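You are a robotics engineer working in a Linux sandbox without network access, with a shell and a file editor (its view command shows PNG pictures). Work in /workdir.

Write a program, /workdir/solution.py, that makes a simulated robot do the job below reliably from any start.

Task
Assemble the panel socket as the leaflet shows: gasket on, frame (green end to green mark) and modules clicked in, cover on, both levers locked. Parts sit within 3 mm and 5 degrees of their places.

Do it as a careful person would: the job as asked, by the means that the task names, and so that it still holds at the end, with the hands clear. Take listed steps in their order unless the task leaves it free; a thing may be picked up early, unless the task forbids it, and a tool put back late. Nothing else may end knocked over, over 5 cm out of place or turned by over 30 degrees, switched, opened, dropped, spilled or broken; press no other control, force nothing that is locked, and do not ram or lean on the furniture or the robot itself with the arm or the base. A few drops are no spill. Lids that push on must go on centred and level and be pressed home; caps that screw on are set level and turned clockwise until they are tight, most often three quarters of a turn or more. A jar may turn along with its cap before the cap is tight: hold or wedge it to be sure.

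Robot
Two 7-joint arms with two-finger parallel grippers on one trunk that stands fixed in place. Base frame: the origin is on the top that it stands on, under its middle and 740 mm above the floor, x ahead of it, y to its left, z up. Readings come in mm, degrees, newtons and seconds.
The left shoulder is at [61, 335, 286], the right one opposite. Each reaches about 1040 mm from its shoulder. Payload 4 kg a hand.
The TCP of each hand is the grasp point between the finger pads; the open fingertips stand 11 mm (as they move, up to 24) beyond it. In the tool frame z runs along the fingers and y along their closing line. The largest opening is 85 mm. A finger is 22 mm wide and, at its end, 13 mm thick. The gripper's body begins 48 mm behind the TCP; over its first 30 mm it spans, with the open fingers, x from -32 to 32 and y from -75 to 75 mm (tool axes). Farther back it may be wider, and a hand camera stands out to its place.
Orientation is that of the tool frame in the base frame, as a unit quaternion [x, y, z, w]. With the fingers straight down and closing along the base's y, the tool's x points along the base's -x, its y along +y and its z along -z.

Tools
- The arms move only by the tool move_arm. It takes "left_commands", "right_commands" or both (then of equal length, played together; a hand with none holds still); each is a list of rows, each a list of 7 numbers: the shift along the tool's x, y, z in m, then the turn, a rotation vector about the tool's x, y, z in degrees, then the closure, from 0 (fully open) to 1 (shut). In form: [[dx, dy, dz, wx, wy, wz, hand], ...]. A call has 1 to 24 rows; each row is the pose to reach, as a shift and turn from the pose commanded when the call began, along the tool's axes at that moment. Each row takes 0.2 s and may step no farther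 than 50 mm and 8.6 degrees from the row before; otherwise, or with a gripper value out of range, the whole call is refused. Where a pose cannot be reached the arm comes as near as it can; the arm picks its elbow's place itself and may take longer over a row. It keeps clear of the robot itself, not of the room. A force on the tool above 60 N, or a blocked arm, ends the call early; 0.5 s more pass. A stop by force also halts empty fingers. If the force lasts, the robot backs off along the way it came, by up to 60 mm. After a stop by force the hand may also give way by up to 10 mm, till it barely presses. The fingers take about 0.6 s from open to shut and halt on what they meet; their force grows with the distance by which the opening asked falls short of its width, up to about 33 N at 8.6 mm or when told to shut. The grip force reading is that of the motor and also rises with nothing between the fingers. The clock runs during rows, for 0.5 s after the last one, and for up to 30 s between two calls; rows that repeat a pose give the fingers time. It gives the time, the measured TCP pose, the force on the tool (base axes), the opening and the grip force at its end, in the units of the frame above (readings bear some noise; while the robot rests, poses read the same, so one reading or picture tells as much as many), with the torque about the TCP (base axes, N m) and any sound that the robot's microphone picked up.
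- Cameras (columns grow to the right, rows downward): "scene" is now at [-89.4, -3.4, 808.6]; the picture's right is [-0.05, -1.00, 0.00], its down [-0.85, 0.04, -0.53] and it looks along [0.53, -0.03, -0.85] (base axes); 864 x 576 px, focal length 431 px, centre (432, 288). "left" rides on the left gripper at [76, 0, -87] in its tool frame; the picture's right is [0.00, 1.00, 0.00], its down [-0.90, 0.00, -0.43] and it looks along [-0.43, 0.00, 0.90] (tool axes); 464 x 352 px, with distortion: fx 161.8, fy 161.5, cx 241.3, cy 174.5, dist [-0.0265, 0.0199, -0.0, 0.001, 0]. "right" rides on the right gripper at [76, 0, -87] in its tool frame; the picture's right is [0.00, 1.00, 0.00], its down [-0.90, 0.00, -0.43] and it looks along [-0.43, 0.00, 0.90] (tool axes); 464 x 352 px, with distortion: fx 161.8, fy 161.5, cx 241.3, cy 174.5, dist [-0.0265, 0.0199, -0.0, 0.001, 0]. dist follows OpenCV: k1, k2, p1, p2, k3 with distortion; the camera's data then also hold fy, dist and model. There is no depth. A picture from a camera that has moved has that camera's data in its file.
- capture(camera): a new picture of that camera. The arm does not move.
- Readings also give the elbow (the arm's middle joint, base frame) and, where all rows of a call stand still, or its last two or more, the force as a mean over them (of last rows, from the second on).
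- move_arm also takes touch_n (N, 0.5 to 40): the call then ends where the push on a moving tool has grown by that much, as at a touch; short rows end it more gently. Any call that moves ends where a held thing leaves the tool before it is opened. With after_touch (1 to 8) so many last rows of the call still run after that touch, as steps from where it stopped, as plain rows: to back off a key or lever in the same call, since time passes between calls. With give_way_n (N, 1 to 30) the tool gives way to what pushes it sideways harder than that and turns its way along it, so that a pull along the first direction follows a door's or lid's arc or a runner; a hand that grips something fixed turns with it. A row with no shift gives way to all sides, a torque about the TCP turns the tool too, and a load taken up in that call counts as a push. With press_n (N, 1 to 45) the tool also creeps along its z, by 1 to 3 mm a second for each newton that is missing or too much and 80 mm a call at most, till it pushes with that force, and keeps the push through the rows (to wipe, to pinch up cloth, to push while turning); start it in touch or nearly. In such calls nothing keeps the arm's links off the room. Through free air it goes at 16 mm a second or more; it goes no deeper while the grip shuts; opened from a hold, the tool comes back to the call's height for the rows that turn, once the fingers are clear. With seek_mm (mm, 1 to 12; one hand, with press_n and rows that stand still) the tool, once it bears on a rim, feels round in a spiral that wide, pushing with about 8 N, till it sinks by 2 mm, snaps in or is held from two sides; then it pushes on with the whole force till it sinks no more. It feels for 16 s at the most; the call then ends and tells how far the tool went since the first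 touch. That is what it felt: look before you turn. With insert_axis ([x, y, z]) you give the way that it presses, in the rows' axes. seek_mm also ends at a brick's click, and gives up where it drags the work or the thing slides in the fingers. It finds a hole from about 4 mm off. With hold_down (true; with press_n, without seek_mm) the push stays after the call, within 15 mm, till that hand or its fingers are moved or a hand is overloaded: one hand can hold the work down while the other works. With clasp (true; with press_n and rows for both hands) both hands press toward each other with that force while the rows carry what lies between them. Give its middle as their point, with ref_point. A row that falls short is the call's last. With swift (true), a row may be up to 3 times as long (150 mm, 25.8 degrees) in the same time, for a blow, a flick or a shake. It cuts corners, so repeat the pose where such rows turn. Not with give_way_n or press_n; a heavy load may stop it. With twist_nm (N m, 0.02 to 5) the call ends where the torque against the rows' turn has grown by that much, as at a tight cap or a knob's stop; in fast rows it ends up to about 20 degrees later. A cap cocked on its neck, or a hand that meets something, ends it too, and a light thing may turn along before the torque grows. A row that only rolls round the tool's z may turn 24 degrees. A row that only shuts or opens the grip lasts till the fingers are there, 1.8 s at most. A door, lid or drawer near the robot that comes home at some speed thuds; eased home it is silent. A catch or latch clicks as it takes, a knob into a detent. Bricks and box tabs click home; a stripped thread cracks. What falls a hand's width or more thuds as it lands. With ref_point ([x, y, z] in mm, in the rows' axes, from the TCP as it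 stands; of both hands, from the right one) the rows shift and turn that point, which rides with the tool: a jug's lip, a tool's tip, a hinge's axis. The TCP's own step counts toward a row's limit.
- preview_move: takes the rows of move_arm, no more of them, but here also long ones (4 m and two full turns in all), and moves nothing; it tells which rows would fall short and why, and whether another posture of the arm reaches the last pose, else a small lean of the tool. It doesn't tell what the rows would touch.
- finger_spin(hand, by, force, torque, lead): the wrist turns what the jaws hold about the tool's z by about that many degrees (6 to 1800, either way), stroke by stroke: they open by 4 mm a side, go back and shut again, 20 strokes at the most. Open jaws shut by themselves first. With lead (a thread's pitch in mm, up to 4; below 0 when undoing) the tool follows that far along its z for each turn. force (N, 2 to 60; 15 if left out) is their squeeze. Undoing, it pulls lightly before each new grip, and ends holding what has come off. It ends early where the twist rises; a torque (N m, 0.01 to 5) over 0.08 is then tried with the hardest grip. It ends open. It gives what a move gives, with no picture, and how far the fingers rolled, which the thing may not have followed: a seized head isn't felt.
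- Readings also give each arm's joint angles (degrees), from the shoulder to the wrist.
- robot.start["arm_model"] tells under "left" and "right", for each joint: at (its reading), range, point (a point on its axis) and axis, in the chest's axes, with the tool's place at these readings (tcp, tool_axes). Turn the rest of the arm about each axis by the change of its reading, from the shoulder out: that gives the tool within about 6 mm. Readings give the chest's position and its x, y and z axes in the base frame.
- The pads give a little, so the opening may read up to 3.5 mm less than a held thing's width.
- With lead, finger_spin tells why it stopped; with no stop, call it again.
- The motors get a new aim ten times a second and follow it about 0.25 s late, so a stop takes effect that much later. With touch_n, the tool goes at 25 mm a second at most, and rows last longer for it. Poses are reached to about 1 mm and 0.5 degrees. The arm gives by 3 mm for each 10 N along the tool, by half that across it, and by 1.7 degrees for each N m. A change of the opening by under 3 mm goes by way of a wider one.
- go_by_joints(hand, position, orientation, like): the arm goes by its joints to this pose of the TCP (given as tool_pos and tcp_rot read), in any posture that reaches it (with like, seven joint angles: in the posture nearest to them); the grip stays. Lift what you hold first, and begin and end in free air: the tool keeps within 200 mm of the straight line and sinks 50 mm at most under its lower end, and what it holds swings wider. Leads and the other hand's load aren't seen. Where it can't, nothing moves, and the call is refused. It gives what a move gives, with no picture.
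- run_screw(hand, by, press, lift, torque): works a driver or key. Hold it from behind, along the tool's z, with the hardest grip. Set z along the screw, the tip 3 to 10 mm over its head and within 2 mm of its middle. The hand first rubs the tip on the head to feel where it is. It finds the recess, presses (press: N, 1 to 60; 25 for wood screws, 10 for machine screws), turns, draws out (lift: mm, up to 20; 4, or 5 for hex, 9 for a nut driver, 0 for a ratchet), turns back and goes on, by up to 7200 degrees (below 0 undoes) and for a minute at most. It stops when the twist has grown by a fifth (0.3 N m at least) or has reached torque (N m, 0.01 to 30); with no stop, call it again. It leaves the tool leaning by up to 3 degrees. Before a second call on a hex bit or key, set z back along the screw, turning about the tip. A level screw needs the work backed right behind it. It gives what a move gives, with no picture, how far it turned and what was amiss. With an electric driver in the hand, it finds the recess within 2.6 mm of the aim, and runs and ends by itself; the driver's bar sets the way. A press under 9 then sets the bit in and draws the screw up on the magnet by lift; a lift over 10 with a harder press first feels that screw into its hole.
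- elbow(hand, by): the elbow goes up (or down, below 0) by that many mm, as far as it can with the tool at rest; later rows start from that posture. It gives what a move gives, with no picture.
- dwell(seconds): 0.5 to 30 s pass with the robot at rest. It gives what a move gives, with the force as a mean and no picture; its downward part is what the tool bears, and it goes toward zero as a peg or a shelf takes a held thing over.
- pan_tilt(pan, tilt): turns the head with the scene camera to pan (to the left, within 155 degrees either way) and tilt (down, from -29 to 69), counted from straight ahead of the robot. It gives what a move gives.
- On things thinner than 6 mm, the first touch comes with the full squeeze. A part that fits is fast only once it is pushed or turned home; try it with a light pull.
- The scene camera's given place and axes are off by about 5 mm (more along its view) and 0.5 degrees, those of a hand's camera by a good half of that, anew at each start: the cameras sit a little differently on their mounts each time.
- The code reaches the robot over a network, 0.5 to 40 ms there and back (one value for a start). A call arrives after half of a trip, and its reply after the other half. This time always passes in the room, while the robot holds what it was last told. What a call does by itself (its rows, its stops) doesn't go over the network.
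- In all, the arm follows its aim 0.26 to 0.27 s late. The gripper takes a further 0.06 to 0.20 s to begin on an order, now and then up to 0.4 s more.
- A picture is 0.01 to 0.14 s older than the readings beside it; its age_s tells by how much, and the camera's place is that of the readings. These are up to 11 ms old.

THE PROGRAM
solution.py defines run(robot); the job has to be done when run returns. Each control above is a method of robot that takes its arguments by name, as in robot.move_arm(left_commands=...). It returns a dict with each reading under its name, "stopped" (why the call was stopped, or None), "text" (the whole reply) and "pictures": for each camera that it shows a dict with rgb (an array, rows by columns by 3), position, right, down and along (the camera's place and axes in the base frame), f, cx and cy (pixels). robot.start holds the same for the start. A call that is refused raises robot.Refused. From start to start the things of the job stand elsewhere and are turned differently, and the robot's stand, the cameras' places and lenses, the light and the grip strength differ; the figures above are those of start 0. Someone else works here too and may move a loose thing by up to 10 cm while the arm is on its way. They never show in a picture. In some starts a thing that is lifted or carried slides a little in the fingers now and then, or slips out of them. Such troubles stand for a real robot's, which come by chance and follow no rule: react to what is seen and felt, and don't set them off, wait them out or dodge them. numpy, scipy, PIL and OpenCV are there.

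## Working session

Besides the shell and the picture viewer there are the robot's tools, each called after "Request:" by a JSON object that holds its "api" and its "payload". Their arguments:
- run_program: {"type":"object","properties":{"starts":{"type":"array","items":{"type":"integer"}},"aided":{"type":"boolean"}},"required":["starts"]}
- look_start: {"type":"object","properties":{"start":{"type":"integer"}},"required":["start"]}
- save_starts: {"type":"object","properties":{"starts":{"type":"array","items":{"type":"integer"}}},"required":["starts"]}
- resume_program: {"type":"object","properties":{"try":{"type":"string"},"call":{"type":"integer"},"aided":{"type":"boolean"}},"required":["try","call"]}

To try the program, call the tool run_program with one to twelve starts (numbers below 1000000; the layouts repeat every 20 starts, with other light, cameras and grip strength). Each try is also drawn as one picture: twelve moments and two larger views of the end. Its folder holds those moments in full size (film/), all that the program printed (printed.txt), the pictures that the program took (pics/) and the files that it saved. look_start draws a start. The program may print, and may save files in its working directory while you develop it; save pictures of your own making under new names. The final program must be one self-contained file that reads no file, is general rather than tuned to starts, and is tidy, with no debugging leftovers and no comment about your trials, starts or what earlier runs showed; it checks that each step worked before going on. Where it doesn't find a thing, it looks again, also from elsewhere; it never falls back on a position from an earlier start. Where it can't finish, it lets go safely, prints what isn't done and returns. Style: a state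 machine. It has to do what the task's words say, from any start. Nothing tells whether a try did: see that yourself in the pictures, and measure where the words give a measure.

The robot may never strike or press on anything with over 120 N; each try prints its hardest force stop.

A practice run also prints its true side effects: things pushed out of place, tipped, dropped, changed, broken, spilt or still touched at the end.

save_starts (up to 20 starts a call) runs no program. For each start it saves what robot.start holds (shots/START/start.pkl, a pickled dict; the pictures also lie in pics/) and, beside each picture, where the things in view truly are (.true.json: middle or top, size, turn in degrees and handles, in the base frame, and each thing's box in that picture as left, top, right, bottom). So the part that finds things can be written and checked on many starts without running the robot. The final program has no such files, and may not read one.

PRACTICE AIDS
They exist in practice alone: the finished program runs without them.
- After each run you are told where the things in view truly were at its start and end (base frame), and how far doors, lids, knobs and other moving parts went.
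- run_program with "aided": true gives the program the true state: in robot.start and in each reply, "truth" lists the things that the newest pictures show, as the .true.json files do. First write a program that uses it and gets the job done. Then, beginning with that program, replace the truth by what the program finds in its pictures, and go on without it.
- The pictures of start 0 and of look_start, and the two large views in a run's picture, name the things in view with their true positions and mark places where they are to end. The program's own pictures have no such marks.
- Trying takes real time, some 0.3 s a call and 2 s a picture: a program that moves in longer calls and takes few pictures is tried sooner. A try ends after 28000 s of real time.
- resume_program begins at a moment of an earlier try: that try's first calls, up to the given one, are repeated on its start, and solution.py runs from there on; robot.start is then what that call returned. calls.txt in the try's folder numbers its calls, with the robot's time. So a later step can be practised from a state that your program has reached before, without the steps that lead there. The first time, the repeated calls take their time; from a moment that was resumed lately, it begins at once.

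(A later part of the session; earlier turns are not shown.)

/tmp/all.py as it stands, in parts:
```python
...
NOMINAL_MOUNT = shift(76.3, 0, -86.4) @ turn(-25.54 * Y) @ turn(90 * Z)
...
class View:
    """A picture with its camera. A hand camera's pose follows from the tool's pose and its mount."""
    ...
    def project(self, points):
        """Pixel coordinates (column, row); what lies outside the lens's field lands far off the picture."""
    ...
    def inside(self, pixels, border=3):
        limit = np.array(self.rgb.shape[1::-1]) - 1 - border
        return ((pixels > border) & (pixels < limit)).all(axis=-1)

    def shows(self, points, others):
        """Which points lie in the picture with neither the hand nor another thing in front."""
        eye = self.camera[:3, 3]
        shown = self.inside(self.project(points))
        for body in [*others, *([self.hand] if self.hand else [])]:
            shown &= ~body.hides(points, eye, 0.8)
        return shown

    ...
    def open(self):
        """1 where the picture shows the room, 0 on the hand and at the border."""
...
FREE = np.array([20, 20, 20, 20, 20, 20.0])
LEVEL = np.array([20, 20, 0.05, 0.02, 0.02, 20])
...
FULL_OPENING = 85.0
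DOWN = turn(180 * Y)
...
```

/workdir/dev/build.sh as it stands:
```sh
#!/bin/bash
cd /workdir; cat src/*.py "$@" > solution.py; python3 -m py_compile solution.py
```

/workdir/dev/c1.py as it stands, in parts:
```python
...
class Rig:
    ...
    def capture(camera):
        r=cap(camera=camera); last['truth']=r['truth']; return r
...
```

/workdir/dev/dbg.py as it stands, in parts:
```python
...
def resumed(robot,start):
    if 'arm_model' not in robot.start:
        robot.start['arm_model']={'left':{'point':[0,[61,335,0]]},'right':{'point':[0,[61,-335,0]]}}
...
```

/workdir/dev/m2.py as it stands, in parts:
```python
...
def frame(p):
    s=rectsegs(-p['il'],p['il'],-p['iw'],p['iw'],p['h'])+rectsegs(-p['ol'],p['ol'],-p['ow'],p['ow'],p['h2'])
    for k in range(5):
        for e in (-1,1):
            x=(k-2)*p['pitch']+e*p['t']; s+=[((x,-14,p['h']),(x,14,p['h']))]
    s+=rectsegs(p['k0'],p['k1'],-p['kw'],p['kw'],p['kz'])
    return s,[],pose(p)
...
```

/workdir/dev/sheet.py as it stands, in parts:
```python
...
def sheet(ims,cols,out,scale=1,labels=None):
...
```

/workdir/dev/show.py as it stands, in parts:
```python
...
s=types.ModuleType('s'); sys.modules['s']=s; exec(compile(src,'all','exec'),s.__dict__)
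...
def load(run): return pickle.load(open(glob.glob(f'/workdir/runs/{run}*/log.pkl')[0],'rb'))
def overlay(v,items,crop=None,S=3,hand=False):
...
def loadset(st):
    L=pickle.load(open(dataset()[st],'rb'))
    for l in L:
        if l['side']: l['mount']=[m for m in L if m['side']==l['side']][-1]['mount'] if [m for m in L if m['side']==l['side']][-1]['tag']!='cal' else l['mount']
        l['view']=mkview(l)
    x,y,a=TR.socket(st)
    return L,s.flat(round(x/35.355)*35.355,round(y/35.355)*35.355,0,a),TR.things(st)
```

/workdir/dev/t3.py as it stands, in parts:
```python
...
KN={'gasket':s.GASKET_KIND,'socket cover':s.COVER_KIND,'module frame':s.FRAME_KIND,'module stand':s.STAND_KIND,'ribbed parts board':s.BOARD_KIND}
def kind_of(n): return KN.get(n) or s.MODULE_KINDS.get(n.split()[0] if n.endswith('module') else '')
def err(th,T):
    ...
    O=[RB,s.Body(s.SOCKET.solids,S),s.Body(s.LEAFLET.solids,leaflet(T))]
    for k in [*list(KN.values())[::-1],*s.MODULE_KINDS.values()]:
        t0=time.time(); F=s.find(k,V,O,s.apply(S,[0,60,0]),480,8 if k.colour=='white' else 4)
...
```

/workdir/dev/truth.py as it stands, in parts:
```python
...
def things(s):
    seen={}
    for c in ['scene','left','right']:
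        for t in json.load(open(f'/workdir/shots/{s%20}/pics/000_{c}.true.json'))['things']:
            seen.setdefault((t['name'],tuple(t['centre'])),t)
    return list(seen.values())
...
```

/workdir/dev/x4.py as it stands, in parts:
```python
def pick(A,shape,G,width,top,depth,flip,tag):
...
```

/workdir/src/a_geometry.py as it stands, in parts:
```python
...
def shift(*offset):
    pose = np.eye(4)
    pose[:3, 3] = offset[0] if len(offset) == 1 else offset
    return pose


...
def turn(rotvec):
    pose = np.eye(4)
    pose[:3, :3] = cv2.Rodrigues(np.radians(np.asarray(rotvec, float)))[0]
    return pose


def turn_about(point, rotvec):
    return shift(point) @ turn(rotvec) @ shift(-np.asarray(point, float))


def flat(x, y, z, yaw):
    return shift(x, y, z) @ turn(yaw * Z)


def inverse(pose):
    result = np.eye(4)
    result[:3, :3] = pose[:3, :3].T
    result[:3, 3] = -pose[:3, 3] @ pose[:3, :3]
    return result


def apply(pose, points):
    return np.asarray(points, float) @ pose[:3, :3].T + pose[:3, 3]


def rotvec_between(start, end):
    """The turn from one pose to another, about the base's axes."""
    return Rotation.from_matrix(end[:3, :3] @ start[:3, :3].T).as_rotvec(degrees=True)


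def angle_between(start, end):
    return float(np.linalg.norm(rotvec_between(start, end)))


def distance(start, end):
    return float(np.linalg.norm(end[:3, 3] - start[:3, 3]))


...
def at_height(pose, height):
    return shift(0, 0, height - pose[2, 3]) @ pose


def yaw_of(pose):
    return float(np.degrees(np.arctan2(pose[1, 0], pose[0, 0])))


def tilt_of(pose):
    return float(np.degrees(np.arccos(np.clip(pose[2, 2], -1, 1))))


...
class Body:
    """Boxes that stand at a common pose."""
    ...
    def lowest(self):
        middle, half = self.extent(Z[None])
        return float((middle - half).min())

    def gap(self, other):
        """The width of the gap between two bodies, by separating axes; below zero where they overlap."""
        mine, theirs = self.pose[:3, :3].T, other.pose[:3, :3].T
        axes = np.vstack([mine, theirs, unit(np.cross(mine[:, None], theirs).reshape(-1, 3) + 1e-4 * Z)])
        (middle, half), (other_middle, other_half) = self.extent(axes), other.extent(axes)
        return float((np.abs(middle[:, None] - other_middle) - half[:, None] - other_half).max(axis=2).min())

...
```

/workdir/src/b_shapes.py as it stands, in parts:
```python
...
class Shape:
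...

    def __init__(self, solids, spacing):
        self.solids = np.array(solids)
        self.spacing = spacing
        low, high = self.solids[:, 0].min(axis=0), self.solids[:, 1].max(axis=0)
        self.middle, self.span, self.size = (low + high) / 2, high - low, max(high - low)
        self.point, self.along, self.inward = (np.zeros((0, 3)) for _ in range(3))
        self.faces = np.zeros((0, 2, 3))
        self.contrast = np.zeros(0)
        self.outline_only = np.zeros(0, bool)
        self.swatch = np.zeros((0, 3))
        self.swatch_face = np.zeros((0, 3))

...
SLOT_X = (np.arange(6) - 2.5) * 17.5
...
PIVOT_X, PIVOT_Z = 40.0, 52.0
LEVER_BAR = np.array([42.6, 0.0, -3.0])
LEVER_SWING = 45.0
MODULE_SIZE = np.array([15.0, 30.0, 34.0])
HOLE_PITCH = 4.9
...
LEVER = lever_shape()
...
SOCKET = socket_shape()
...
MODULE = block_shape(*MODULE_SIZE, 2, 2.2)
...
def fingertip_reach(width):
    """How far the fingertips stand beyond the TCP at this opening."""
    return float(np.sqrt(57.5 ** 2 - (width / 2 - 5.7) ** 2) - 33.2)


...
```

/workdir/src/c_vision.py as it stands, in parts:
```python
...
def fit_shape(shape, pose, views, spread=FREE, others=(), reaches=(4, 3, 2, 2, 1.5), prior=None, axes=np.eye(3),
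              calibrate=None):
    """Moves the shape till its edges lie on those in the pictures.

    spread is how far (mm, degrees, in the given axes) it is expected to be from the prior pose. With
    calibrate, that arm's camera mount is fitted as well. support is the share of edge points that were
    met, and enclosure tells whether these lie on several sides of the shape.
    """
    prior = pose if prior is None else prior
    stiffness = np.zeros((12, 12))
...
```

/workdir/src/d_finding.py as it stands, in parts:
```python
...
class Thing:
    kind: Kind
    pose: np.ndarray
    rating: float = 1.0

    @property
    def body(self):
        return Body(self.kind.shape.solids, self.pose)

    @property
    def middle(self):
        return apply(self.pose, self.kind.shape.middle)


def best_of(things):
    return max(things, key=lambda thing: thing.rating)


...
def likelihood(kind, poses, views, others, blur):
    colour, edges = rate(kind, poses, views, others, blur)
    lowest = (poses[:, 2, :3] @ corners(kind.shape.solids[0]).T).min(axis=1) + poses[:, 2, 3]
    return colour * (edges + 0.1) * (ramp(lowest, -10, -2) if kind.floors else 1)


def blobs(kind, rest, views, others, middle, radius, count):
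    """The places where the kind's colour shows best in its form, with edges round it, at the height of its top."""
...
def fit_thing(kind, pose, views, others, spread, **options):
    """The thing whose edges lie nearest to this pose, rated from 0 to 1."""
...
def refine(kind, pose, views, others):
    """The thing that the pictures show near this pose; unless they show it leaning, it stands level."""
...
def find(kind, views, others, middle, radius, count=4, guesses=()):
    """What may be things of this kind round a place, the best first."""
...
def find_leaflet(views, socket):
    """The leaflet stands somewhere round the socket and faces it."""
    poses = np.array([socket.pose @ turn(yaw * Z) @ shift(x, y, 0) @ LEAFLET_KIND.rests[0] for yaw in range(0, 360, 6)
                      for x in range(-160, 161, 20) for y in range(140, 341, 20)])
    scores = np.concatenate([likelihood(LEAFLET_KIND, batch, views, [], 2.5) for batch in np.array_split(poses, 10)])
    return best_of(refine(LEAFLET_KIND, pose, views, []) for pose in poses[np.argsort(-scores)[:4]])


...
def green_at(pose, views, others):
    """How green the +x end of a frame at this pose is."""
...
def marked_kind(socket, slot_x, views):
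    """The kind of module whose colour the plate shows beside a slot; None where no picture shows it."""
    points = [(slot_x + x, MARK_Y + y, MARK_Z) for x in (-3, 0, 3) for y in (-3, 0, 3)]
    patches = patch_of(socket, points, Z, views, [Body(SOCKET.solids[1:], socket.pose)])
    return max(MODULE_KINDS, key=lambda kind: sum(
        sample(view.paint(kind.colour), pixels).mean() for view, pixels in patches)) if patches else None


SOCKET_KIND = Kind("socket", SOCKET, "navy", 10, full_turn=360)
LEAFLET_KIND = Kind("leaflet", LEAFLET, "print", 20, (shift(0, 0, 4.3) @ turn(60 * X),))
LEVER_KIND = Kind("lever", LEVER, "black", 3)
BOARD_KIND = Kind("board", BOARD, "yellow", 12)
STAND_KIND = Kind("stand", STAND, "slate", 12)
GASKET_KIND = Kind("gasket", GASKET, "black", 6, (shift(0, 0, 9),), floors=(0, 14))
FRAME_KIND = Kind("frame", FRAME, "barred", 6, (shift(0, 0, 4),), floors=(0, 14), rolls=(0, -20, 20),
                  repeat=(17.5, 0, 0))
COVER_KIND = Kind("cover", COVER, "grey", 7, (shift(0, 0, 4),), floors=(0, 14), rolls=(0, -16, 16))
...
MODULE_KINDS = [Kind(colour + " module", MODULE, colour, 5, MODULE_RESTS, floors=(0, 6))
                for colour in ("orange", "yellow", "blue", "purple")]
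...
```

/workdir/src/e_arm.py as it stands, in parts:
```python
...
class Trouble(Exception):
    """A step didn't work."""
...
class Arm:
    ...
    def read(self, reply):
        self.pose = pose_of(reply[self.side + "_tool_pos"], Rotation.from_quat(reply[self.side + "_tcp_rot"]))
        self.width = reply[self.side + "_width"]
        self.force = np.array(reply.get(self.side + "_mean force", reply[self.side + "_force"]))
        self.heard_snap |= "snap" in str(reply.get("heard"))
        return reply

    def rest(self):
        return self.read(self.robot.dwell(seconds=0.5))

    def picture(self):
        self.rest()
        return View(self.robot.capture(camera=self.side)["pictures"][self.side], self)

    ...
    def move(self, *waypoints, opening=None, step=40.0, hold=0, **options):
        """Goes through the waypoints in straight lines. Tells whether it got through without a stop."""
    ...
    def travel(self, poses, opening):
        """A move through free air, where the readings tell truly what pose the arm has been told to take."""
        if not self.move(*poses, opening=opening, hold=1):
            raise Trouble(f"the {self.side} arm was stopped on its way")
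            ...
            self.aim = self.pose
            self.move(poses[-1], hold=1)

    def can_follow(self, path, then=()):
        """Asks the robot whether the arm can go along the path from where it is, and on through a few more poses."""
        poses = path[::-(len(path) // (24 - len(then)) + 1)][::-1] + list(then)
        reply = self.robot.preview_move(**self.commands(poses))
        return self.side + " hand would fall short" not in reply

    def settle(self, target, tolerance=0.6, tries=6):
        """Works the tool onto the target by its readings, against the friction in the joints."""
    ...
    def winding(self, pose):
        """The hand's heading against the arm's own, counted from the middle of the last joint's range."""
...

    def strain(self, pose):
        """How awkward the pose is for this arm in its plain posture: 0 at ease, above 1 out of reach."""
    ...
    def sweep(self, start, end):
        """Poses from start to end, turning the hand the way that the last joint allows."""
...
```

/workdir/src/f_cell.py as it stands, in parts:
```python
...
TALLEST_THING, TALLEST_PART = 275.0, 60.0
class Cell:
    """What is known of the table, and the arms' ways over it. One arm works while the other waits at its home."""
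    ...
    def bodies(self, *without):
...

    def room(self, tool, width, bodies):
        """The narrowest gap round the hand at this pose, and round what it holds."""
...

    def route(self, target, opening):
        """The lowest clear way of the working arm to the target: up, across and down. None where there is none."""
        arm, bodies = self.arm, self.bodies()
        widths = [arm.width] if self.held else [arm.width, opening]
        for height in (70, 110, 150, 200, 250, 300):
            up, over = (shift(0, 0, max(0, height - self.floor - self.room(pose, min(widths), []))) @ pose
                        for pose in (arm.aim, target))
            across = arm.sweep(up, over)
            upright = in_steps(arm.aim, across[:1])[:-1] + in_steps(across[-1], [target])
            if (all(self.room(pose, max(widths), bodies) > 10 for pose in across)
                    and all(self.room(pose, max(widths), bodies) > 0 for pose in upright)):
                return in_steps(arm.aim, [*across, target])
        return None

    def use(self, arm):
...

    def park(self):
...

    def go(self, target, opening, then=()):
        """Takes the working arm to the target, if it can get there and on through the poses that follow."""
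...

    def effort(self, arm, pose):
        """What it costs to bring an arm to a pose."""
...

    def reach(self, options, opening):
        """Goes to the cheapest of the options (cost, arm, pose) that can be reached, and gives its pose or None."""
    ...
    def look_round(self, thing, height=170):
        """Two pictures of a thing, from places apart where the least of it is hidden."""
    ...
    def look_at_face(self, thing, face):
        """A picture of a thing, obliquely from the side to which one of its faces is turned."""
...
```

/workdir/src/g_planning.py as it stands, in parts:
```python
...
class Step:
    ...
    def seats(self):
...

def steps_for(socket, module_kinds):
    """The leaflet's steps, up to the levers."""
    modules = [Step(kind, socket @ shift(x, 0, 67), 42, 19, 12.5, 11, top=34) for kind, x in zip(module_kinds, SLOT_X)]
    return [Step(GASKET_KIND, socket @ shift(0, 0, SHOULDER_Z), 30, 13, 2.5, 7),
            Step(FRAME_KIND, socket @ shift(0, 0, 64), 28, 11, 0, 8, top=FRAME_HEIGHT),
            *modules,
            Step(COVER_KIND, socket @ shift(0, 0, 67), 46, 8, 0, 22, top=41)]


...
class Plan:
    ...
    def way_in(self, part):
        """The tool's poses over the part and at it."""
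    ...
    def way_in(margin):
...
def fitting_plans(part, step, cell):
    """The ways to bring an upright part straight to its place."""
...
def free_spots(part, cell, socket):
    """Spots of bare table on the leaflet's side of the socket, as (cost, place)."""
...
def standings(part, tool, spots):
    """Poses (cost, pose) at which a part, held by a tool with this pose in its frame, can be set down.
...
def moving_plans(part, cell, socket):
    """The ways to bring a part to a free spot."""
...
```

```bash
cd /workdir; sed -i 's/for height in (70, 110, 150, 200, 250, 300):/for height in (70, 95, 120, 155, 200, 250, 300):/' src/f_cell.py
cat > src/h_assembly.py <<'E'


# ======================================================================== the state machine

LIKELY, SURE = 0.3, 0.36  # ratings from afar and from near by
SPOTTED = 0.045
MOST_TROUBLES, MOST_MOVES = 20, 20
IN_HAND = np.array([3, 1, 0.7, 1, 3, 1])
NUDGES = [(0, 0), (0, 0), (1, 0), (-1, 0), (0, 1), (0, -1), (2, 0), (-2, 0)]


class State(Enum):
    UNFOLD = auto()     # both arms out of the head camera's way
    LOCATE = auto()     # find the socket and the leaflet
    CALIBRATE = auto()  # fit the hand cameras' mounts on the socket, and read its marks
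    SURVEY = auto()     # find all else that is on the table
    CHOOSE = auto()     # take up the next step
    SEARCH = auto()     # look anew for a missing part
    LOOK = auto()       # measure the part from near by
    APPROACH = auto()   # plan a grasp and go to it
    GRASP = auto()
    INSERT = auto()
    PRESS = auto()
    CHECK = auto()
    SET_DOWN = auto()   # put the part on a free spot, to take it again
    LOCK = auto()
    RECOVER = auto()
    FINISH = auto()


class Assembly:
    """Each state is the method of its name, which gives the next state or raises Trouble."""

    def __init__(self, robot):
        self.robot = robot
        self.cell = Cell(robot)
        self.socket = None
        self.steps = []  # those that are left
        self.open_levers = {"lever at the green end": 0, "lever at the plain end": 180}
        self.part = self.plan = None
        self.views = []  # the latest pictures of the part
        self.after_grasp = self.after_trouble = State.UNFOLD
        self.troubles = self.moves = 0

    @property
    def arm(self):
        return self.cell.arm

    @property
    def step(self):
        return self.steps[0]

    def run(self):
        state = State.UNFOLD
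        while state:
            try:
                state = getattr(self, state.name.lower())()
            except (Trouble, self.robot.Refused) as trouble:
                print(f"{state.name.lower()}: {trouble}")
                self.troubles += 1
                self.after_trouble = state if state.value < State.CHOOSE.value else State.CHOOSE
                state = State.RECOVER if self.troubles < MOST_TROUBLES + 4 else None
        undone = [step.kind.name for step in self.steps] if self.steps or not self.open_levers else []
        undone += self.open_levers
        print("Not done: " + ", ".join(undone) if undone else "The socket is assembled.")

    # -------------------------------------------------------------------- getting to know the table

    def unfold(self):
        for arm in self.cell.arms:
            arm.travel([at_height(arm.aim, max(arm.home[2, 3], arm.aim[2, 3]))], FULL_OPENING)
        for arm in sorted(self.cell.arms, key=lambda arm: -arm.sign * arm.pose[1, 3]):
            arm.unfold()
        return State.LOCATE

    def locate(self):
        cell = self.cell
        for pan in (0, 45, -45):
            self.robot.pan_tilt(pan=pan, tilt=55)
            self.arm.rest()
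            scene = View(self.robot.capture(camera="scene")["pictures"]["scene"])
            for place in blobs(SOCKET_KIND, np.eye(4), [scene], [], 400 * X, 500, 3):
                views = cell.look(place, 410, (-70,)) + cell.look(place, 410, (70,))
                for socket in find(SOCKET_KIND, views, [], place, 130):
                    if fit_shape(SOCKET, socket.pose, views, LEVEL).support > 0.35:
                        leaflet = find_leaflet([scene, *views], socket)
                        if leaflet.rating < 0.2:
                            raise Trouble("the leaflet isn't found")
                        self.socket, cell.things, cell.floor = socket, [socket, leaflet], TALLEST_PART
                        return State.CALIBRATE
        raise Trouble("the socket isn't found")

    def calibrate(self):
        socket, views = self.socket, []
        for arm in sorted(self.cell.arms, key=lambda arm: arm is not self.arm):
            headings = sorted(yaw_of(socket.pose) + np.arange(0, 360, 90),
                              key=lambda heading: abs(arm.winding(flat(*socket.middle, heading) @ DOWN)))
            for choice, side in ((1, -55), (0, -45), (0, 45), (2, 55)):
                views += self.cell.look(socket.pose[:3, 3] + 50 * Z, 150, (side,), [headings[choice]], [arm])
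            fits = []
            for yaw in (0, 180):
                arm.mount = NOMINAL_MOUNT
                fit = fit_shape(SOCKET, socket.pose @ turn(yaw * Z), views, LEVEL, reaches=(6, 4, 3, 2, 2, 1.5), calibrate=arm)
                fits.append((fit, arm.mount))
            fit, arm.mount = max(fits, key=lambda pair: pair[0].support)
            socket.pose = fit.pose
            if fit.support < 0.55:
                raise Trouble(f"the {arm.side} camera doesn't show the socket well")
        kinds = [marked_kind(socket, x, views) for x in SLOT_X]
        if None in kinds:
            raise Trouble("the colour marks can't be read")
        self.steps = steps_for(socket.pose, kinds)
        return State.SURVEY

    def overview(self):
        """Pictures of the whole table round the socket; after each trouble they are taken from other places."""
        aside = apply(turn(137 * self.troubles * Z), 70 * X) if self.troubles else 0
        places = [apply(self.socket.pose, (x, y, 0)) + aside for x in (-280, 0, 280) for y in (-30, 170)]
        headings = yaw_of(self.socket.pose) + np.array([-90, 90])
        return [view for place in sorted(places, key=lambda place: -self.arm.sign * place[1])
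                for view in self.cell.look(place, 290, headings=headings)]

    def find_anywhere(self, kind, views, count):
        return find(kind, views, self.cell.bodies(), apply(self.socket.pose, 60 * Y), 480, count)

    def survey(self):
        cell, views = self.cell, self.overview()
        socket, leaflet = cell.things[:2]
        cell.things = [socket, best_of([leaflet, refine(LEAFLET_KIND, leaflet.pose, views, [])])]
        wanted = [BOARD_KIND, STAND_KIND] + [step.kind for step in self.steps]
        for kind in (BOARD_KIND, STAND_KIND, FRAME_KIND, COVER_KIND, GASKET_KIND, *MODULE_KINDS):
            count = wanted.count(kind)
            cell.things += [thing for thing in self.find_anywhere(kind, views, 4 * count)[:count] if thing.rating > LIKELY]
        cell.floor = 0
        return State.CHOOSE

    # -------------------------------------------------------------------- finding a part

    def loose_parts(self):
        return [thing for thing in self.cell.things if thing.kind.floors and not thing.fitted]

    def choose(self):
        if not self.steps:
            return State.LOCK if self.open_levers else State.FINISH
        parts = [part for part in self.loose_parts() if part.kind is self.step.kind]
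        if not parts:
            return State.SEARCH
        self.part = best_of(parts)
        return State.LOOK

    def search(self):
        kind = self.step.kind
        for candidate in self.find_anywhere(kind, self.overview(), 10)[:3]:
            if candidate.rating > LIKELY / 3:
                found = find(kind, self.cell.look_round(candidate), self.cell.bodies(), candidate.middle, 40, 3, [candidate.pose])
                if found and found[0].rating > SURE:
                    self.cell.things.append(found[0])
                    return State.CHOOSE
        raise Trouble(f"the {kind.name} isn't found")

    def look(self):
        cell, part = self.cell, self.part
        others, was = cell.bodies(part), part.middle
        self.views = cell.look_round(part)
        found = find(part.kind, self.views, others, was, 25, 3, [part.pose])
        if not found or found[0].rating < SURE:
            self.views += cell.look(was, 290)
            found = find(part.kind, self.views, others, was, 150, 6, [part.pose])
        if not found or found[0].rating < SURE:
            cell.things.remove(part)
            raise Trouble(f"the {part.kind.name} is no longer where it was")
        part.pose, part.rating = found[0].pose, found[0].rating
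        if np.linalg.norm(part.middle - was) > 40:
            return State.LOOK
        self.follow_neighbours()
        if part.kind is FRAME_KIND:
            self.find_green_end(part)
        elif part.kind.is_module:
            self.find_top(part)
        return State.APPROACH

    def follow_neighbours(self):
        """Notes where the other loose parts in the latest pictures are now."""
        for thing in self.loose_parts():
            others = self.cell.bodies(thing)
            views = [view for view in self.views if view.shows(apply(thing.pose, thing.kind.shape.swatch), others).mean() > 0.7]
            if thing is not self.part and len(views) > 1:
                if fit_thing(thing.kind, thing.pose, views, others, IN_HAND.clip(1, 1)).rating < LIKELY / 2:
                    found = find(thing.kind, self.views, others, thing.middle, 130, 4, [thing.pose])
                    if found and found[0].rating > SURE:
                        thing.pose = found[0].pose

    def find_green_end(self, frame):
        """Turns the frame's pose so that its green end is at +x."""
        others = self.cell.bodies(frame)
        ways = [frame.pose, frame.pose @ turn(180 * Z)]
        for way in [None, *ways]:
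            self.views += [] if way is None else self.cell.look_at_face(frame, way[:3, 0])
            greens = [green_at(pose, self.views, others) for pose in ways]
            if max(greens) > 0.04 + 2 * min(greens):
                frame.pose = ways[np.argmax(greens)]
                return
        raise Trouble("the frame's green end doesn't show")

    def find_top(self, module):
        """Turns the module's pose so that its top is the face with the holes."""
        others = self.cell.bodies(module)
        ways = [module.pose @ turn_about(MODULE.middle, quarter * X) for quarter in range(0, 360, 90)]
        ways = sorted((shift(0, 0, module.body.lowest() - Body(MODULE.solids, way).lowest()) @ way for way in ways),
                      key=lambda way: -way[2, 2])
        spots = []
        for way in ways:
            if way[2, 2] > -0.7 and holes_on(Thing(module.kind, way), self.views, others) is None:
                self.views += self.cell.look_at_face(module, way[:3, 2])
            spots.append(holes_on(Thing(module.kind, way), self.views, others))
            if way[2, 2] > 0.7 and (spots[-1] or 0) > SPOTTED:
                break
        way = ways[np.argmax([1.3 * SPOTTED if value is None else value for value in spots])]
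        module.pose = fit_thing(module.kind, way, self.views, others, LEVEL).pose

    # -------------------------------------------------------------------- taking it

    def approach(self):
        cell, part = self.cell, self.part
        if part.kind is self.step.kind and self.take_up(fitting_plans(part, self.step, cell)):
            self.after_grasp = State.INSERT
            return State.GRASP
        self.moves += 1
        if self.moves < MOST_MOVES and self.take_up(moving_plans(part, cell, self.socket)):
            self.after_grasp = State.SET_DOWN
            return State.GRASP
        neighbours = [thing for thing in self.loose_parts() if thing is not part and thing.body.gap(part.body) < 60]
        if self.moves < MOST_MOVES and neighbours and part.kind is self.step.kind:
            self.part = min(neighbours, key=lambda thing: thing.body.gap(part.body))
            return State.LOOK
        raise Trouble(f"there is no way to take the {part.kind.name}")

    def take_up(self, plans):
        """Brings a hand over the part for the first of the plans that its arm can follow to the end."""
        for self.plan in plans[:8]:
            over, tool = self.plan.way_in(self.part)
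            goal = self.plan.goal @ self.plan.grasp.tool
            across = self.plan.arm.sweep(shift(0, 0, 80) @ tool, shift(0, 0, 50) @ goal)
            self.cell.use(self.plan.arm)
            if self.cell.go(over, self.plan.pick.opening, [tool, *across[::len(across) // 5 + 1], across[-1], goal]):
                return True
        return False

    def grasp(self):
        cell, arm, part, plan = self.cell, self.arm, self.part, self.plan
        view, others = arm.picture(), cell.bodies(part)
        if view.shows(apply(part.pose, part.kind.shape.swatch), others).mean() > 0.3:
            fit = fit_shape(part.kind.shape, part.pose, [view], LEVEL, others)
            if fit.support < 0.3 or np.linalg.norm(Thing(part.kind, fit.pose).middle - part.middle) > 3.5:
                raise Trouble(f"the {part.kind.name} isn't under the hand")
            part.pose = fit_shape(part.kind.shape, fit.pose, [view, *self.views], LEVEL, others).pose
        tool = plan.way_in(part)[-1]
        arm.move(tool, step=5, touch_n=10)
        if distance(arm.pose, tool) > 3:
            raise Trouble("the fingers met something beside the part")
        arm.settle(tool, 0.9)
        miss = (inverse(arm.pose) @ tool)[:3, 3] * [1, 0, 1]
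        arm.move(opening=0)
        if not self.holds():
            raise Trouble(f"the fingers didn't close on the {part.kind.name}")
        cell.things.remove(part)
        cell.held = Thing(part.kind, shift(miss) @ inverse(plan.grasp.tool))
        freed = shift(plan.pick.slide + 2 * Z) @ arm.aim
        if not arm.move(shift(2 * Z) @ arm.aim, freed, shift(50 * Z) @ freed, step=10, touch_n=20):
            raise Trouble(f"the {part.kind.name} didn't come free")
        self.inspect()
        return self.after_grasp

    def holds(self):
        return -5 < self.arm.width - self.plan.grasp.width < 2.5

    def inspect(self):
        """Measures how the part sits in the fingers, where it may have slid."""
        view, held = self.arm.picture(), self.cell.held
        if not self.holds():
            raise Trouble(f"the {held.kind.name} has left the fingers")
        tips = fingertip_reach(self.arm.width) * Z
        fits = []
        for slide, sag, tilt in itertools.product((0, -4, 4), (0, 4), (0, -8, 8)):
            pose = view.tool @ shift(slide, 0, sag) @ turn_about(tips, tilt * Y) @ held.pose
            fit = fit_shape(held.kind.shape, pose, [view], IN_HAND, axes=view.tool[:3, :3])
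            fits.append((fit.support - 0.06 * np.count_nonzero([slide, sag, tilt]), fit.pose))
        support, pose = max(fits, key=lambda fit: fit[0])
        if support > 0.3:
            held.pose = inverse(view.tool) @ pose

    # -------------------------------------------------------------------- putting it

    def tool_for(self, pose, height=0.0):
        """The tool's pose that brings the held part this high over a pose."""
        return shift(0, 0, height) @ pose @ inverse(self.cell.held.pose)

    def height_over(self, pose):
        return (self.arm.pose @ self.cell.held.pose)[2, 3] - pose[2, 3]

    def carry(self, pose, height):
        if not self.cell.go(self.tool_for(pose, height), 0):
            raise Trouble(f"there is no way on with the {self.cell.held.kind.name}")

    def let_go(self):
        """Opens the fingers a little and draws them back; the part stays where it is."""
        cell, arm = self.cell, self.arm
        self.part = Thing(cell.held.kind, arm.pose @ cell.held.pose)
        arm.move(opening=self.plan.grasp.width + RELEASE_MARGIN)
        cell.things.append(self.part)
        cell.held = None
        arm.move(arm.aim @ shift(0, 0, -self.plan.grasp.depth - 20), step=10)

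    def insert(self):
        arm, step = self.arm, self.step
        seat = shift(0, 0, -step.release) @ self.plan.goal
        self.carry(seat, step.clear)
        for nudge in NUDGES:
            self.inspect()
            place = shift(arm.pose[:3, :2] @ nudge * [1, 1, 0]) @ seat
            if arm.move(self.tool_for(place, step.clear), self.tool_for(place, step.entry + 2.5), step=5, touch_n=14):
                arm.settle(self.tool_for(place, step.entry + 2))
                arm.move(shift(0, 0, step.release - self.height_over(seat)) @ arm.aim, step=1.5, hold=2, touch_n=14)
            if self.holds() and self.height_over(seat) < (step.entry + step.release) / 2:
                self.let_go()
                return State.PRESS if step.top else State.CHECK
            arm.move(shift(0, 0, step.clear - self.height_over(seat)) @ arm.aim, step=10)
        raise Trouble(f"the {step.kind.name} doesn't go in")

    def press(self):
        cell, step = self.cell, self.step
        pressed = step.seat @ shift(0, 0, step.top + fingertip_reach(0))
        over = cell.reach([(0, arm, shift(0, 0, 25) @ pressed @ turn(yaw * Z) @ DOWN)
                           for arm in cell.arms for yaw in range(0, 360, 90)], 0)
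        if over is None:
            raise Trouble(f"the {step.kind.name} can't be reached to be pressed")
        arm = self.arm
        arm.heard_snap = False
        for depth in (6, 10):
            arm.move(at_height(over, pressed[2, 3] - depth), step=2.5, hold=2, touch_n=40)
            home = arm.pose[2, 3] < pressed[2, 3] + 1.5 and arm.force[2] > 5
            if home:
                break
        arm.move(over)
        if not home:
            raise Trouble(f"the {step.kind.name} doesn't go home")
        return self.done(step.seat) if step.kind.is_module and arm.heard_snap else State.CHECK

    def check(self):
        part, step = self.part, self.step
        part.pose = min(step.seats(), key=lambda seat: angle_between(seat, part.pose))
        views, others = self.cell.look_round(part, 150), self.cell.bodies(part)
        fit = fit_shape(part.kind.shape, part.pose, views, FREE / 8, [body for body in others if body.gap(part.body) > -1])
        if fit.support < 0.35 or distance(fit.pose, part.pose) > 2.5 or angle_between(fit.pose, part.pose) > 4:
            raise Trouble(f"the {part.kind.name} doesn't sit in its place")
        return self.done(part.pose)

    def done(self, seat):
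        self.part.pose, self.part.fitted = seat, True
        self.steps.pop(0)
        return State.CHOOSE

    def set_down(self):
        arm, goal = self.arm, self.plan.goal
        self.carry(goal, 25)
        self.inspect()
        arm.move(self.tool_for(goal, 25), self.tool_for(goal, 5), step=5, touch_n=10)
        arm.move(shift(0, 0, -12) @ arm.aim, step=1, touch_n=4)
        self.let_go()
        return State.LOOK if self.part.kind is self.step.kind else State.CHOOSE

    # -------------------------------------------------------------------- the levers

    def lock(self):
        cell = self.cell
        name, yaw = next(iter(self.open_levers.items()))
        end = self.socket.pose @ turn(yaw * Z)

        def swung(angle):
            return end @ turn_about((PIVOT_X, 0, PIVOT_Z), -angle * Y)

        def grip_at(angle):
            return apply(swung(angle), LEVER.middle) + apply(turn(yaw_of(end) * Z), (5, 0, fingertip_reach(LEVER_WIDTH) - 7))

        def lever_angle():
            bar = Thing(LEVER_KIND, swung(LEVER_SWING / 2))
            views = cell.look_at_face(bar, end[:3, 0])
            angles = np.arange(0, LEVER_SWING + 1, 3)
            return angles[np.argmax(likelihood(LEVER_KIND, np.array([swung(angle) for angle in angles]), views, [], 0.8))]

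        angle = lever_angle()
        if angle > LEVER_SWING - 7:
            del self.open_levers[name]
            return State.CHOOSE
        self.moves += 1
        over = cell.reach([(0, arm, flat(*grip_at(angle) + 85 * Z, yaw_of(end) + half) @ DOWN)
                           for arm in cell.arms for half in (0, 180)], 80) if self.moves < MOST_MOVES + 6 else None
        if over is None:
            raise Trouble(f"the {name} can't be locked")
        arm = self.arm
        arc = [shift(grip_at(angle) - over[:3, 3]) @ over for angle in np.linspace(angle, LEVER_SWING + 3, 10)]
        if not arm.move(arc[0], step=5, hold=1, touch_n=10):
            raise Trouble(f"the fingers met something beside the {name}")
        arm.move(opening=0)
        if abs(arm.width - LEVER_WIDTH) < 4:
            arm.move(*arc[1:], step=2.5, hold=2, touch_n=35)
        arm.move(opening=76)
        arm.move(at_height(arm.aim, over[2, 3]))
        return State.LOCK

    # -------------------------------------------------------------------- trouble, and the end

    def recover(self):
        """Frees the hand. A part that is still held is set down; one that has fallen is looked for below."""
        cell, arm = self.cell, self.arm
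        arm.rest()
        arm.aim = arm.pose
        if cell.held and not self.holds():
            below = (arm.pose @ cell.held.pose)[:3, 3] * [1, 1, 0]
            cell.things.append(Thing(cell.held.kind, shift(below), rating=0.0))
            cell.held = None
        if cell.held:
            if self.after_grasp is State.INSERT and self.find_spot():
                self.after_grasp = State.SET_DOWN
                return State.SET_DOWN
            arm.move(shift(0, 0, -self.height_over(np.eye(4)) - 40) @ arm.aim, step=3, touch_n=5)
            self.let_go()
        elif arm.opening == 0:
            arm.move(opening=min(arm.width + RELEASE_MARGIN, FULL_OPENING))
        arm.move(at_height(arm.aim, max(arm.aim[2, 3], 160)), step=15)
        return self.after_trouble if self.troubles < MOST_TROUBLES else State.FINISH

    def find_spot(self):
        """Changes the plan so that the held part goes to a free spot. Tells whether there is one."""
        cell, arm = self.cell, self.arm
        part = Thing(cell.held.kind, arm.pose @ cell.held.pose)
        goals = standings(part, inverse(cell.held.pose), free_spots(part, cell, self.socket))
        for _, goal in sorted(goals, key=lambda goal: goal[0] + cell.effort(arm, self.tool_for(goal[1]))):
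            if arm.strain(self.tool_for(goal)) < 1 and cell.room(self.tool_for(goal, 5), arm.width, cell.bodies()) > 3:
                self.plan.goal = goal
                return True
        return False

    def finish(self):
        self.cell.park()


def run(robot):
    Assembly(robot).run()
E
python3 - <<'E'
p='/workdir/src/d_finding.py'; t=open(p).read()
t=t.replace("    rating: float = 1.0\n","    rating: float = 1.0\n    fitted: bool = False\n")
open(p,'w').write(t)
p='/workdir/src/b_shapes.py'; t=open(p).read()
t=t.replace("LEVER_BAR = np.array([42.6, 0.0, -3.0])\nLEVER_SWING = 45.0\n","LEVER_WIDTH, LEVER_SWING = 61.0, 45.0\n")
open(p,'w').write(t)
E
cat > dev/hook.py <<'E'


# ---- development hooks
import pickle, time, traceback
np.set_printoptions(suppress=True, precision=1, linewidth=200)
LOG = []
class Dev:
    job = None; truth = []; t = 0; calls = 0; last = None
def say(*a): print(f'[{Dev.calls} {Dev.t:.0f}s]', *a)
def fmt(T): return f"{T[:3,3].round(1)} r{rotvec_between(np.eye(4),T).round(1)}"
def rel(T): return inverse(Dev.job.socket.pose) @ T
def snapshot(job):
    c = job.cell
    kinds = [SOCKET_KIND, LEAFLET_KIND, BOARD_KIND, STAND_KIND, FRAME_KIND, COVER_KIND, GASKET_KIND, *MODULE_KINDS]
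    return dict(things=[(kinds.index(t.kind), t.pose.tolist(), t.rating, t.fitted) for t in c.things], floor=c.floor,
                arm=c.arms.index(c.arm), arms=[(a.aim.tolist(), a.mount.tolist(), a.opening) for a in c.arms],
                left=len(job.steps), levers=dict(job.open_levers), calls=Dev.calls,
                part=c.things.index(job.part) if job.part in c.things else None,
                held=c.held and (kinds.index(c.held.kind), c.held.pose.tolist()))
def restore(job, d):
    c = job.cell
    kinds = [SOCKET_KIND, LEAFLET_KIND, BOARD_KIND, STAND_KIND, FRAME_KIND, COVER_KIND, GASKET_KIND, *MODULE_KINDS]
    c.things = [Thing(kinds[k], np.array(p), r, f) for k, p, r, f in d['things']]; c.floor = d['floor']; c.arm = c.arms[d['arm']]
    for a, (aim, mount, opening) in zip(c.arms, d['arms']): a.aim, a.mount, a.opening = np.array(aim), np.array(mount), opening
    job.socket = c.things[0]; K = {k.colour[0]: k for k in MODULE_KINDS}
    job.steps = steps_for(job.socket.pose, [K[x] for x in 'owbwpy'])[9 - d['left']:]; job.open_levers = d['levers']; Dev.calls = d['calls']
class Spy:
    def __init__(s, robot): s.r = robot; s.start = robot.start; s.Refused = robot.Refused
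    def __getattr__(s, k):
        f = getattr(s.r, k)
        def call(**kw):
            Dev.calls += 1
            r = f(**kw); Dev.t = r.get('t', Dev.t); Dev.last = r
            if k == 'capture': Dev.truth = r.get('truth', [])
            if k == 'preview_move' and any('fall short' in x for x in r): say('   preview:', r['text'][:260].replace('\n', ' '))
            if r.get('stopped') or r.get('heard'): say('   ', k, r.get('heard') or '', (r.get('stopped') or '')[:110])
            return r
        return call
def true_of(thing, pose=None):
    m = apply(thing.pose if pose is None else pose, thing.kind.shape.middle); w = thing.kind.name.split()[0]
    c = [t for t in Dev.truth if w in t['name'] and (w != 'socket')]
    if not c: return ''
    t = min(c, key=lambda t: np.linalg.norm(m - t['centre']))
    return f"err{(m - t['centre']).round(1)} tilt{t.get('tilt')}"
def wrap(cls, name, after=None, before=None):
    f = getattr(cls, name)
    def g(self, *a, **k):
        x = before(self, *a, **k) if before else None
        r = f(self, *a, **k)
        if after: after(self, r, x, *a, **k)
        return r
    setattr(cls, name, g)
def keepview(self, r, x, picture, arm=None):
    LOG.append(dict(tag=Dev.state, calls=Dev.calls, rgb=self.rgb.astype(np.uint8), f=self.focal, c=self.centre, lens=self.lens, tool=getattr(self, 'tool', None),
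                    mount=arm and arm.mount, side=arm and arm.side, width=arm and arm.width, placed=getattr(self, 'placed', None), truth=Dev.truth, snap=snapshot(Dev.job)))
wrap(View, '__init__', keepview)
SNAPS = []
def enter(name):
    def before(self):
        Dev.state = name
        if name == 'choose': SNAPS.append(snapshot(self)); say('CHOOSE', self.steps[0].kind.name if self.steps else '', f'cpu{time.process_time():.0f}')
    return before
def report(name):
    def after(self, r, x):
        p = self.part
        if name == 'locate': say('located', fmt(self.socket.pose), [round(t.rating, 2) for t in self.cell.things])
        if name == 'calibrate': say('socket', fmt(self.socket.pose), [fmt(inverse(NOMINAL_MOUNT) @ a.mount) for a in self.cell.arms], ''.join(s.kind.name[0] for s in self.steps))
        if name == 'survey': say('survey', ' '.join(f'{t.kind.name[:3]}{t.rating:.2f}{rel(shift(t.middle))[:2,3].round().astype(int)}' for t in self.cell.things))
        if name == 'look': say('  look', p.kind.name, f'{p.rating:.2f}', rel(shift(p.middle))[:3, 3].round(), f'tilt{tilt_of(p.pose):.0f}', true_of(p), len(self.views))
        if name == 'approach' and r is State.GRASP:
            q = self.plan; say('  plan', q.arm.side, self.after_grasp.name, f'cost{q.cost:.1f} g{q.grasp.cost:.1f} p{q.pick.cost:.1f} w{q.grasp.width} open{q.pick.opening} d{q.grasp.depth:.1f} lean{180-tilt_of(p.pose@q.grasp.tool):.0f} slide{q.pick.slide}')
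        if name == 'press': say('  pressed', r.name, self.arm.heard_snap)
        if name in ('check', 'lock', 'search', 'set_down', 'recover'): say('  ', name, '->', r.name, true_of(p) if name == 'check' else [t.get('now') for t in Dev.truth if 'lever' in t['name']] if name == 'lock' else '')
    return after
for st in State: wrap(Assembly, st.name.lower(), report(st.name.lower()), enter(st.name.lower()))
wrap(Assembly, 'inspect', lambda s, r, x: say('    in hand', fmt(shift(-apply(x, s.cell.held.kind.shape.middle)) @ s.cell.held.pose @ shift(s.cell.held.kind.shape.middle) @ inverse(shift(-x[:3, 3]) @ x)), f'w{s.arm.width} sup{Dev.support:.2f}', true_of(s.cell.held, s.arm.pose @ s.cell.held.pose)), lambda s: s.cell.held.pose.copy())
def moved(self, r, x, *a, **k):
    j = Dev.job
    if Dev.state == 'insert' and k.get('step') == 1.5: say('    down to', f'{j.height_over(j.step.seat):.1f}', self.force, (inverse(j.step.seat) @ self.pose @ j.cell.held.pose)[:2, 3])
    if Dev.state == 'press' and k.get('touch_n'): say('    press', f'{self.pose[2,3]-j.step.seat[2,3]-j.step.top-fingertip_reach(0):.1f}', self.force)
wrap(Arm, 'move', moved)
_fit = fit_shape
def fit_shape(*a, **k):
    f = _fit(*a, **k)
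    if 'axes' in k: Dev.sups = (getattr(Dev, 'sups', []) + [f.support])[-18:]; Dev.support = max(Dev.sups)
    elif Dev.state in ('check', 'grasp', 'calibrate') or Dev.state == 'locate' and len(a) == 4: say('    fit', Dev.state, f'{f.support:.2f}', fmt(inverse(a[1]) @ f.pose))
    return f
_holes = holes_on
def holes_on(m, v, o):
    r = _holes(m, v, o)
    if m.pose[2, 2] < .7 or not r or r < .07: say('    holes', m.pose[:3, 2].round(1), r and round(r, 3))
    return r
RESUME = None
def run(robot):
    job = Dev.job = Assembly(Spy(robot)); Dev.state = ''
    if RESUME and 'arm_model' not in robot.start:
        restore(job, RESUME); job.unfold = lambda: State.CHOOSE
    try: job.run()
    except Exception: traceback.print_exc(); print(traceback.format_exc())
    say('troubles', job.troubles, 'moves', job.moves, f'cpu{time.process_time():.0f}')
    pickle.dump(LOG, open('log.pkl', 'wb')); pickle.dump(SNAPS, open('snaps.pkl', 'wb'))
E
sed -i 's/s.MODULE_KINDS.values()/s.MODULE_KINDS/g; s/s.MODULE_KINDS.get(/{k.colour:k for k in s.MODULE_KINDS}.get(/' dev/t3.py
bash dev/build.sh dev/hook.py
cat > dev/p1.py <<'E'
import sys,time,types; sys.path.insert(0,'dev')
from t3 import *
def cell_of(st):
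    start=pickle.load(open(f'/workdir/shots/{st}/start.pkl','rb')); robot=types.SimpleNamespace(start=start)
    c=s.Cell(robot); c.floor=0
    for a in c.arms: a.aim=a.home
    x,y,a=TR.socket(st); S=s.flat(x,y,0,a); T=TR.things(st)
    c.things=[s.Thing(s.SOCKET_KIND,S),s.Thing(s.LEAFLET_KIND,leaflet(T))]
    for t in T:
        k=kind_of(t['name'])
        if not k: continue
        pose=s.flat(*t['centre'],t['yaw'])@s.shift(-k.shape.middle)
        if t['tilt']>45: pose=s.flat(*t['centre'][:2],0,t['yaw'])@k.rests[1]
        elif t['tilt']:
            opts=[s.flat(*t['centre'],t['yaw'])@s.turn(s.apply(s.turn(d*s.Z),t['tilt']*s.X))@s.shift(-k.shape.middle) for d in range(0,360,10)]
            fixed=[th.body for th in c.things[:1]]+[s.Body(kind_of(u['name']).shape.solids,s.flat(*u['centre'][:2],0,u['yaw'])) for u in T if u['name'] in('module stand','ribbed parts board')]
            pose=max(opts,key=lambda p:min([s.Body(k.shape.solids,p).lowest()]+[s.Body(k.shape.solids,p).gap(b) for b in fixed]))
        c.things.append(s.Thing(k,pose))
    return c,S
if __name__=='__main__':
  for st in map(int,sys.argv[1].split(',')):
    c,S=cell_of(st); K={k.colour[0]:k for k in s.MODULE_KINDS}; out=[]; t0=time.time()
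    for step in s.steps_for(S,[K[x] for x in 'owbwpy']):
        part=[t for t in c.things if t.kind is step.kind and not t.fitted][0]
        P=s.fitting_plans(part,step,c); tag=''
        if not P: P=s.moving_plans(part,c,c.things[0]); tag='MOVE'
        if P:
            q=P[0]; ln=180-s.tilt_of(part.pose@q.grasp.tool)
            if tag or q.cost>2.6: out.append(f'{step.kind.name[:3]}:{tag} {q.arm.side[0]} c{q.cost:.1f} g{q.grasp.cost:.1f} p{q.pick.cost:.1f} w{q.grasp.width:.0f} l{ln:.0f} s{np.linalg.norm(q.pick.slide):.0f}'+(f' up{q.goal[2,2]:.0f}' if tag else ''))
        else: out.append(step.kind.name[:3]+':NONE')
        part.pose=step.seat; part.fitted=True
    print(st,f'{time.time()-t0:.0f}s',' | '.join(out),flush=True)
E
export OMP_NUM_THREADS=1; python3 dev/p1.py 0,1,2,3,4,5,6,7,8,9 >/tmp/a.txt 2>&1 & python3 dev/p1.py 10,11,12,13,14,15,16,17,18,19 > /tmp/b.txt 2>&1; wait; cat /tmp/a.txt /tmp/b.txt
```

```text
0 28s gas:NONE
1 16s gas:NONE
2 19s gas:NONE
3 50s gas:NONE | whi:MOVE r c7.3 g1.7 p0.5 w30 l30 s8 up0
4 16s gas:NONE
5 14s gas:NONE
6 15s gas:NONE
7 34s gas:NONE
8 37s gas:NONE | fra:NONE
9 44s gas:NONE | fra: l c5.1 g0.6 p4.2 w37 l0 s0 | whi:NONE
10 23s gas:NONE | blu: r c3.5 g2.1 p0.0 w15 l30 s0
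11 18s gas:NONE
12 16s gas:NONE
13 21s gas:NONE
14 48s gas:NONE | pur:NONE
15 28s gas:NONE | blu:MOVE r c6.0 g0.3 p0.6 w30 l0 s8 up-0
16 17s gas:NONE
17 13s gas:NONE
18 16s gas:NONE
19 19s gas:NONE
```

```bash
cd /workdir; sed -i 's/SHOULDER_Z), 30, 13, 2.5, 7)/SHOULDER_Z), 30, 13, 3, 7)/' src/g_planning.py; cat > /tmp/v.py <<'E'
import sys; sys.path.insert(0,'/workdir/dev')
from p1 import *
for st,n in((8,'frame'),(9,'white'),(14,'purple'),(9,'frame'),(18,'yellow'),(19,'blue'),(0,'white')):
    c,S=cell_of(st)
    for t in c.things:
        P=s.inverse(S)@t.pose
        if n in t.kind.name and np.linalg.norm(P[:2,3])<130: print(st,n,P[:3,3].round(1),round(s.yaw_of(P)),round(t.body.gap(c.things[0].body),1))
ims=[]
for st,n in((8,'frame'),(14,'purple')):
    L,S,T=loadset(st)
    for l in L:
        if l['tag']=='near' and n in l['about']['name']: 
            v=l['view']; c=np.clip(v.project(np.array(l['about']['centre'])).astype(int),80,[380,270]); ims.append(overlay(v,[],(c[0]-80,c[1]-80,c[0]+80,c[1]+80),2))
d=pickle.load(open('/workdir/shots/9/start.pkl','rb'))
for cam in('scene','left','right'):
    v=s.View(d['pictures'][cam]); c,S=cell_of(9); q=v.project(s.apply(S,[-70,0,30])).astype(int)
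    if v.inside(q,40): ims.append(overlay(v,[],(q[0]-40,q[1]-40,q[0]+40,q[1]+40),4))
sheet(ims,4,'/workdir/dev/v.png')
c,S=cell_of(1); m=[t for t in c.things if 'blue' in t.kind.name][0]
for yaw in range(0,360,90):
    m.pose=S@s.flat(-120,130,0,yaw)@m.kind.rests[1]; q=s.moving_plans(m,c,c.things[0])[0]; print(yaw,q.cost,q.grasp.cost,q.goal[2,2].round(1),180-s.tilt_of(m.pose@q.grasp.tool))
E
python3 /tmp/v.py
```

```text
8 frame [99.3 36.1 15.4] -41 0.6
9 white [-93.3   0.7   0. ] -147 3.9
14 purple [-102.5    0.     0. ] 145 9.0
9 frame [-56.6 -84.1   0. ] -1 5.5
18 yellow [-106.8  -25.5    0. ] -95 9.0
19 blue [-99.7   9.9   0. ] 102 8.5
0 white [96.2 33.2  0. ] 90 6.2
0 2.605880000817425 1.5 1.0 45.0
90 4.506373260112897 0.0 0.0 0.0
180 2.234084210525445 1.5 1.0 45.0
270 4.506373260112897 0.0 0.0 0.0
```

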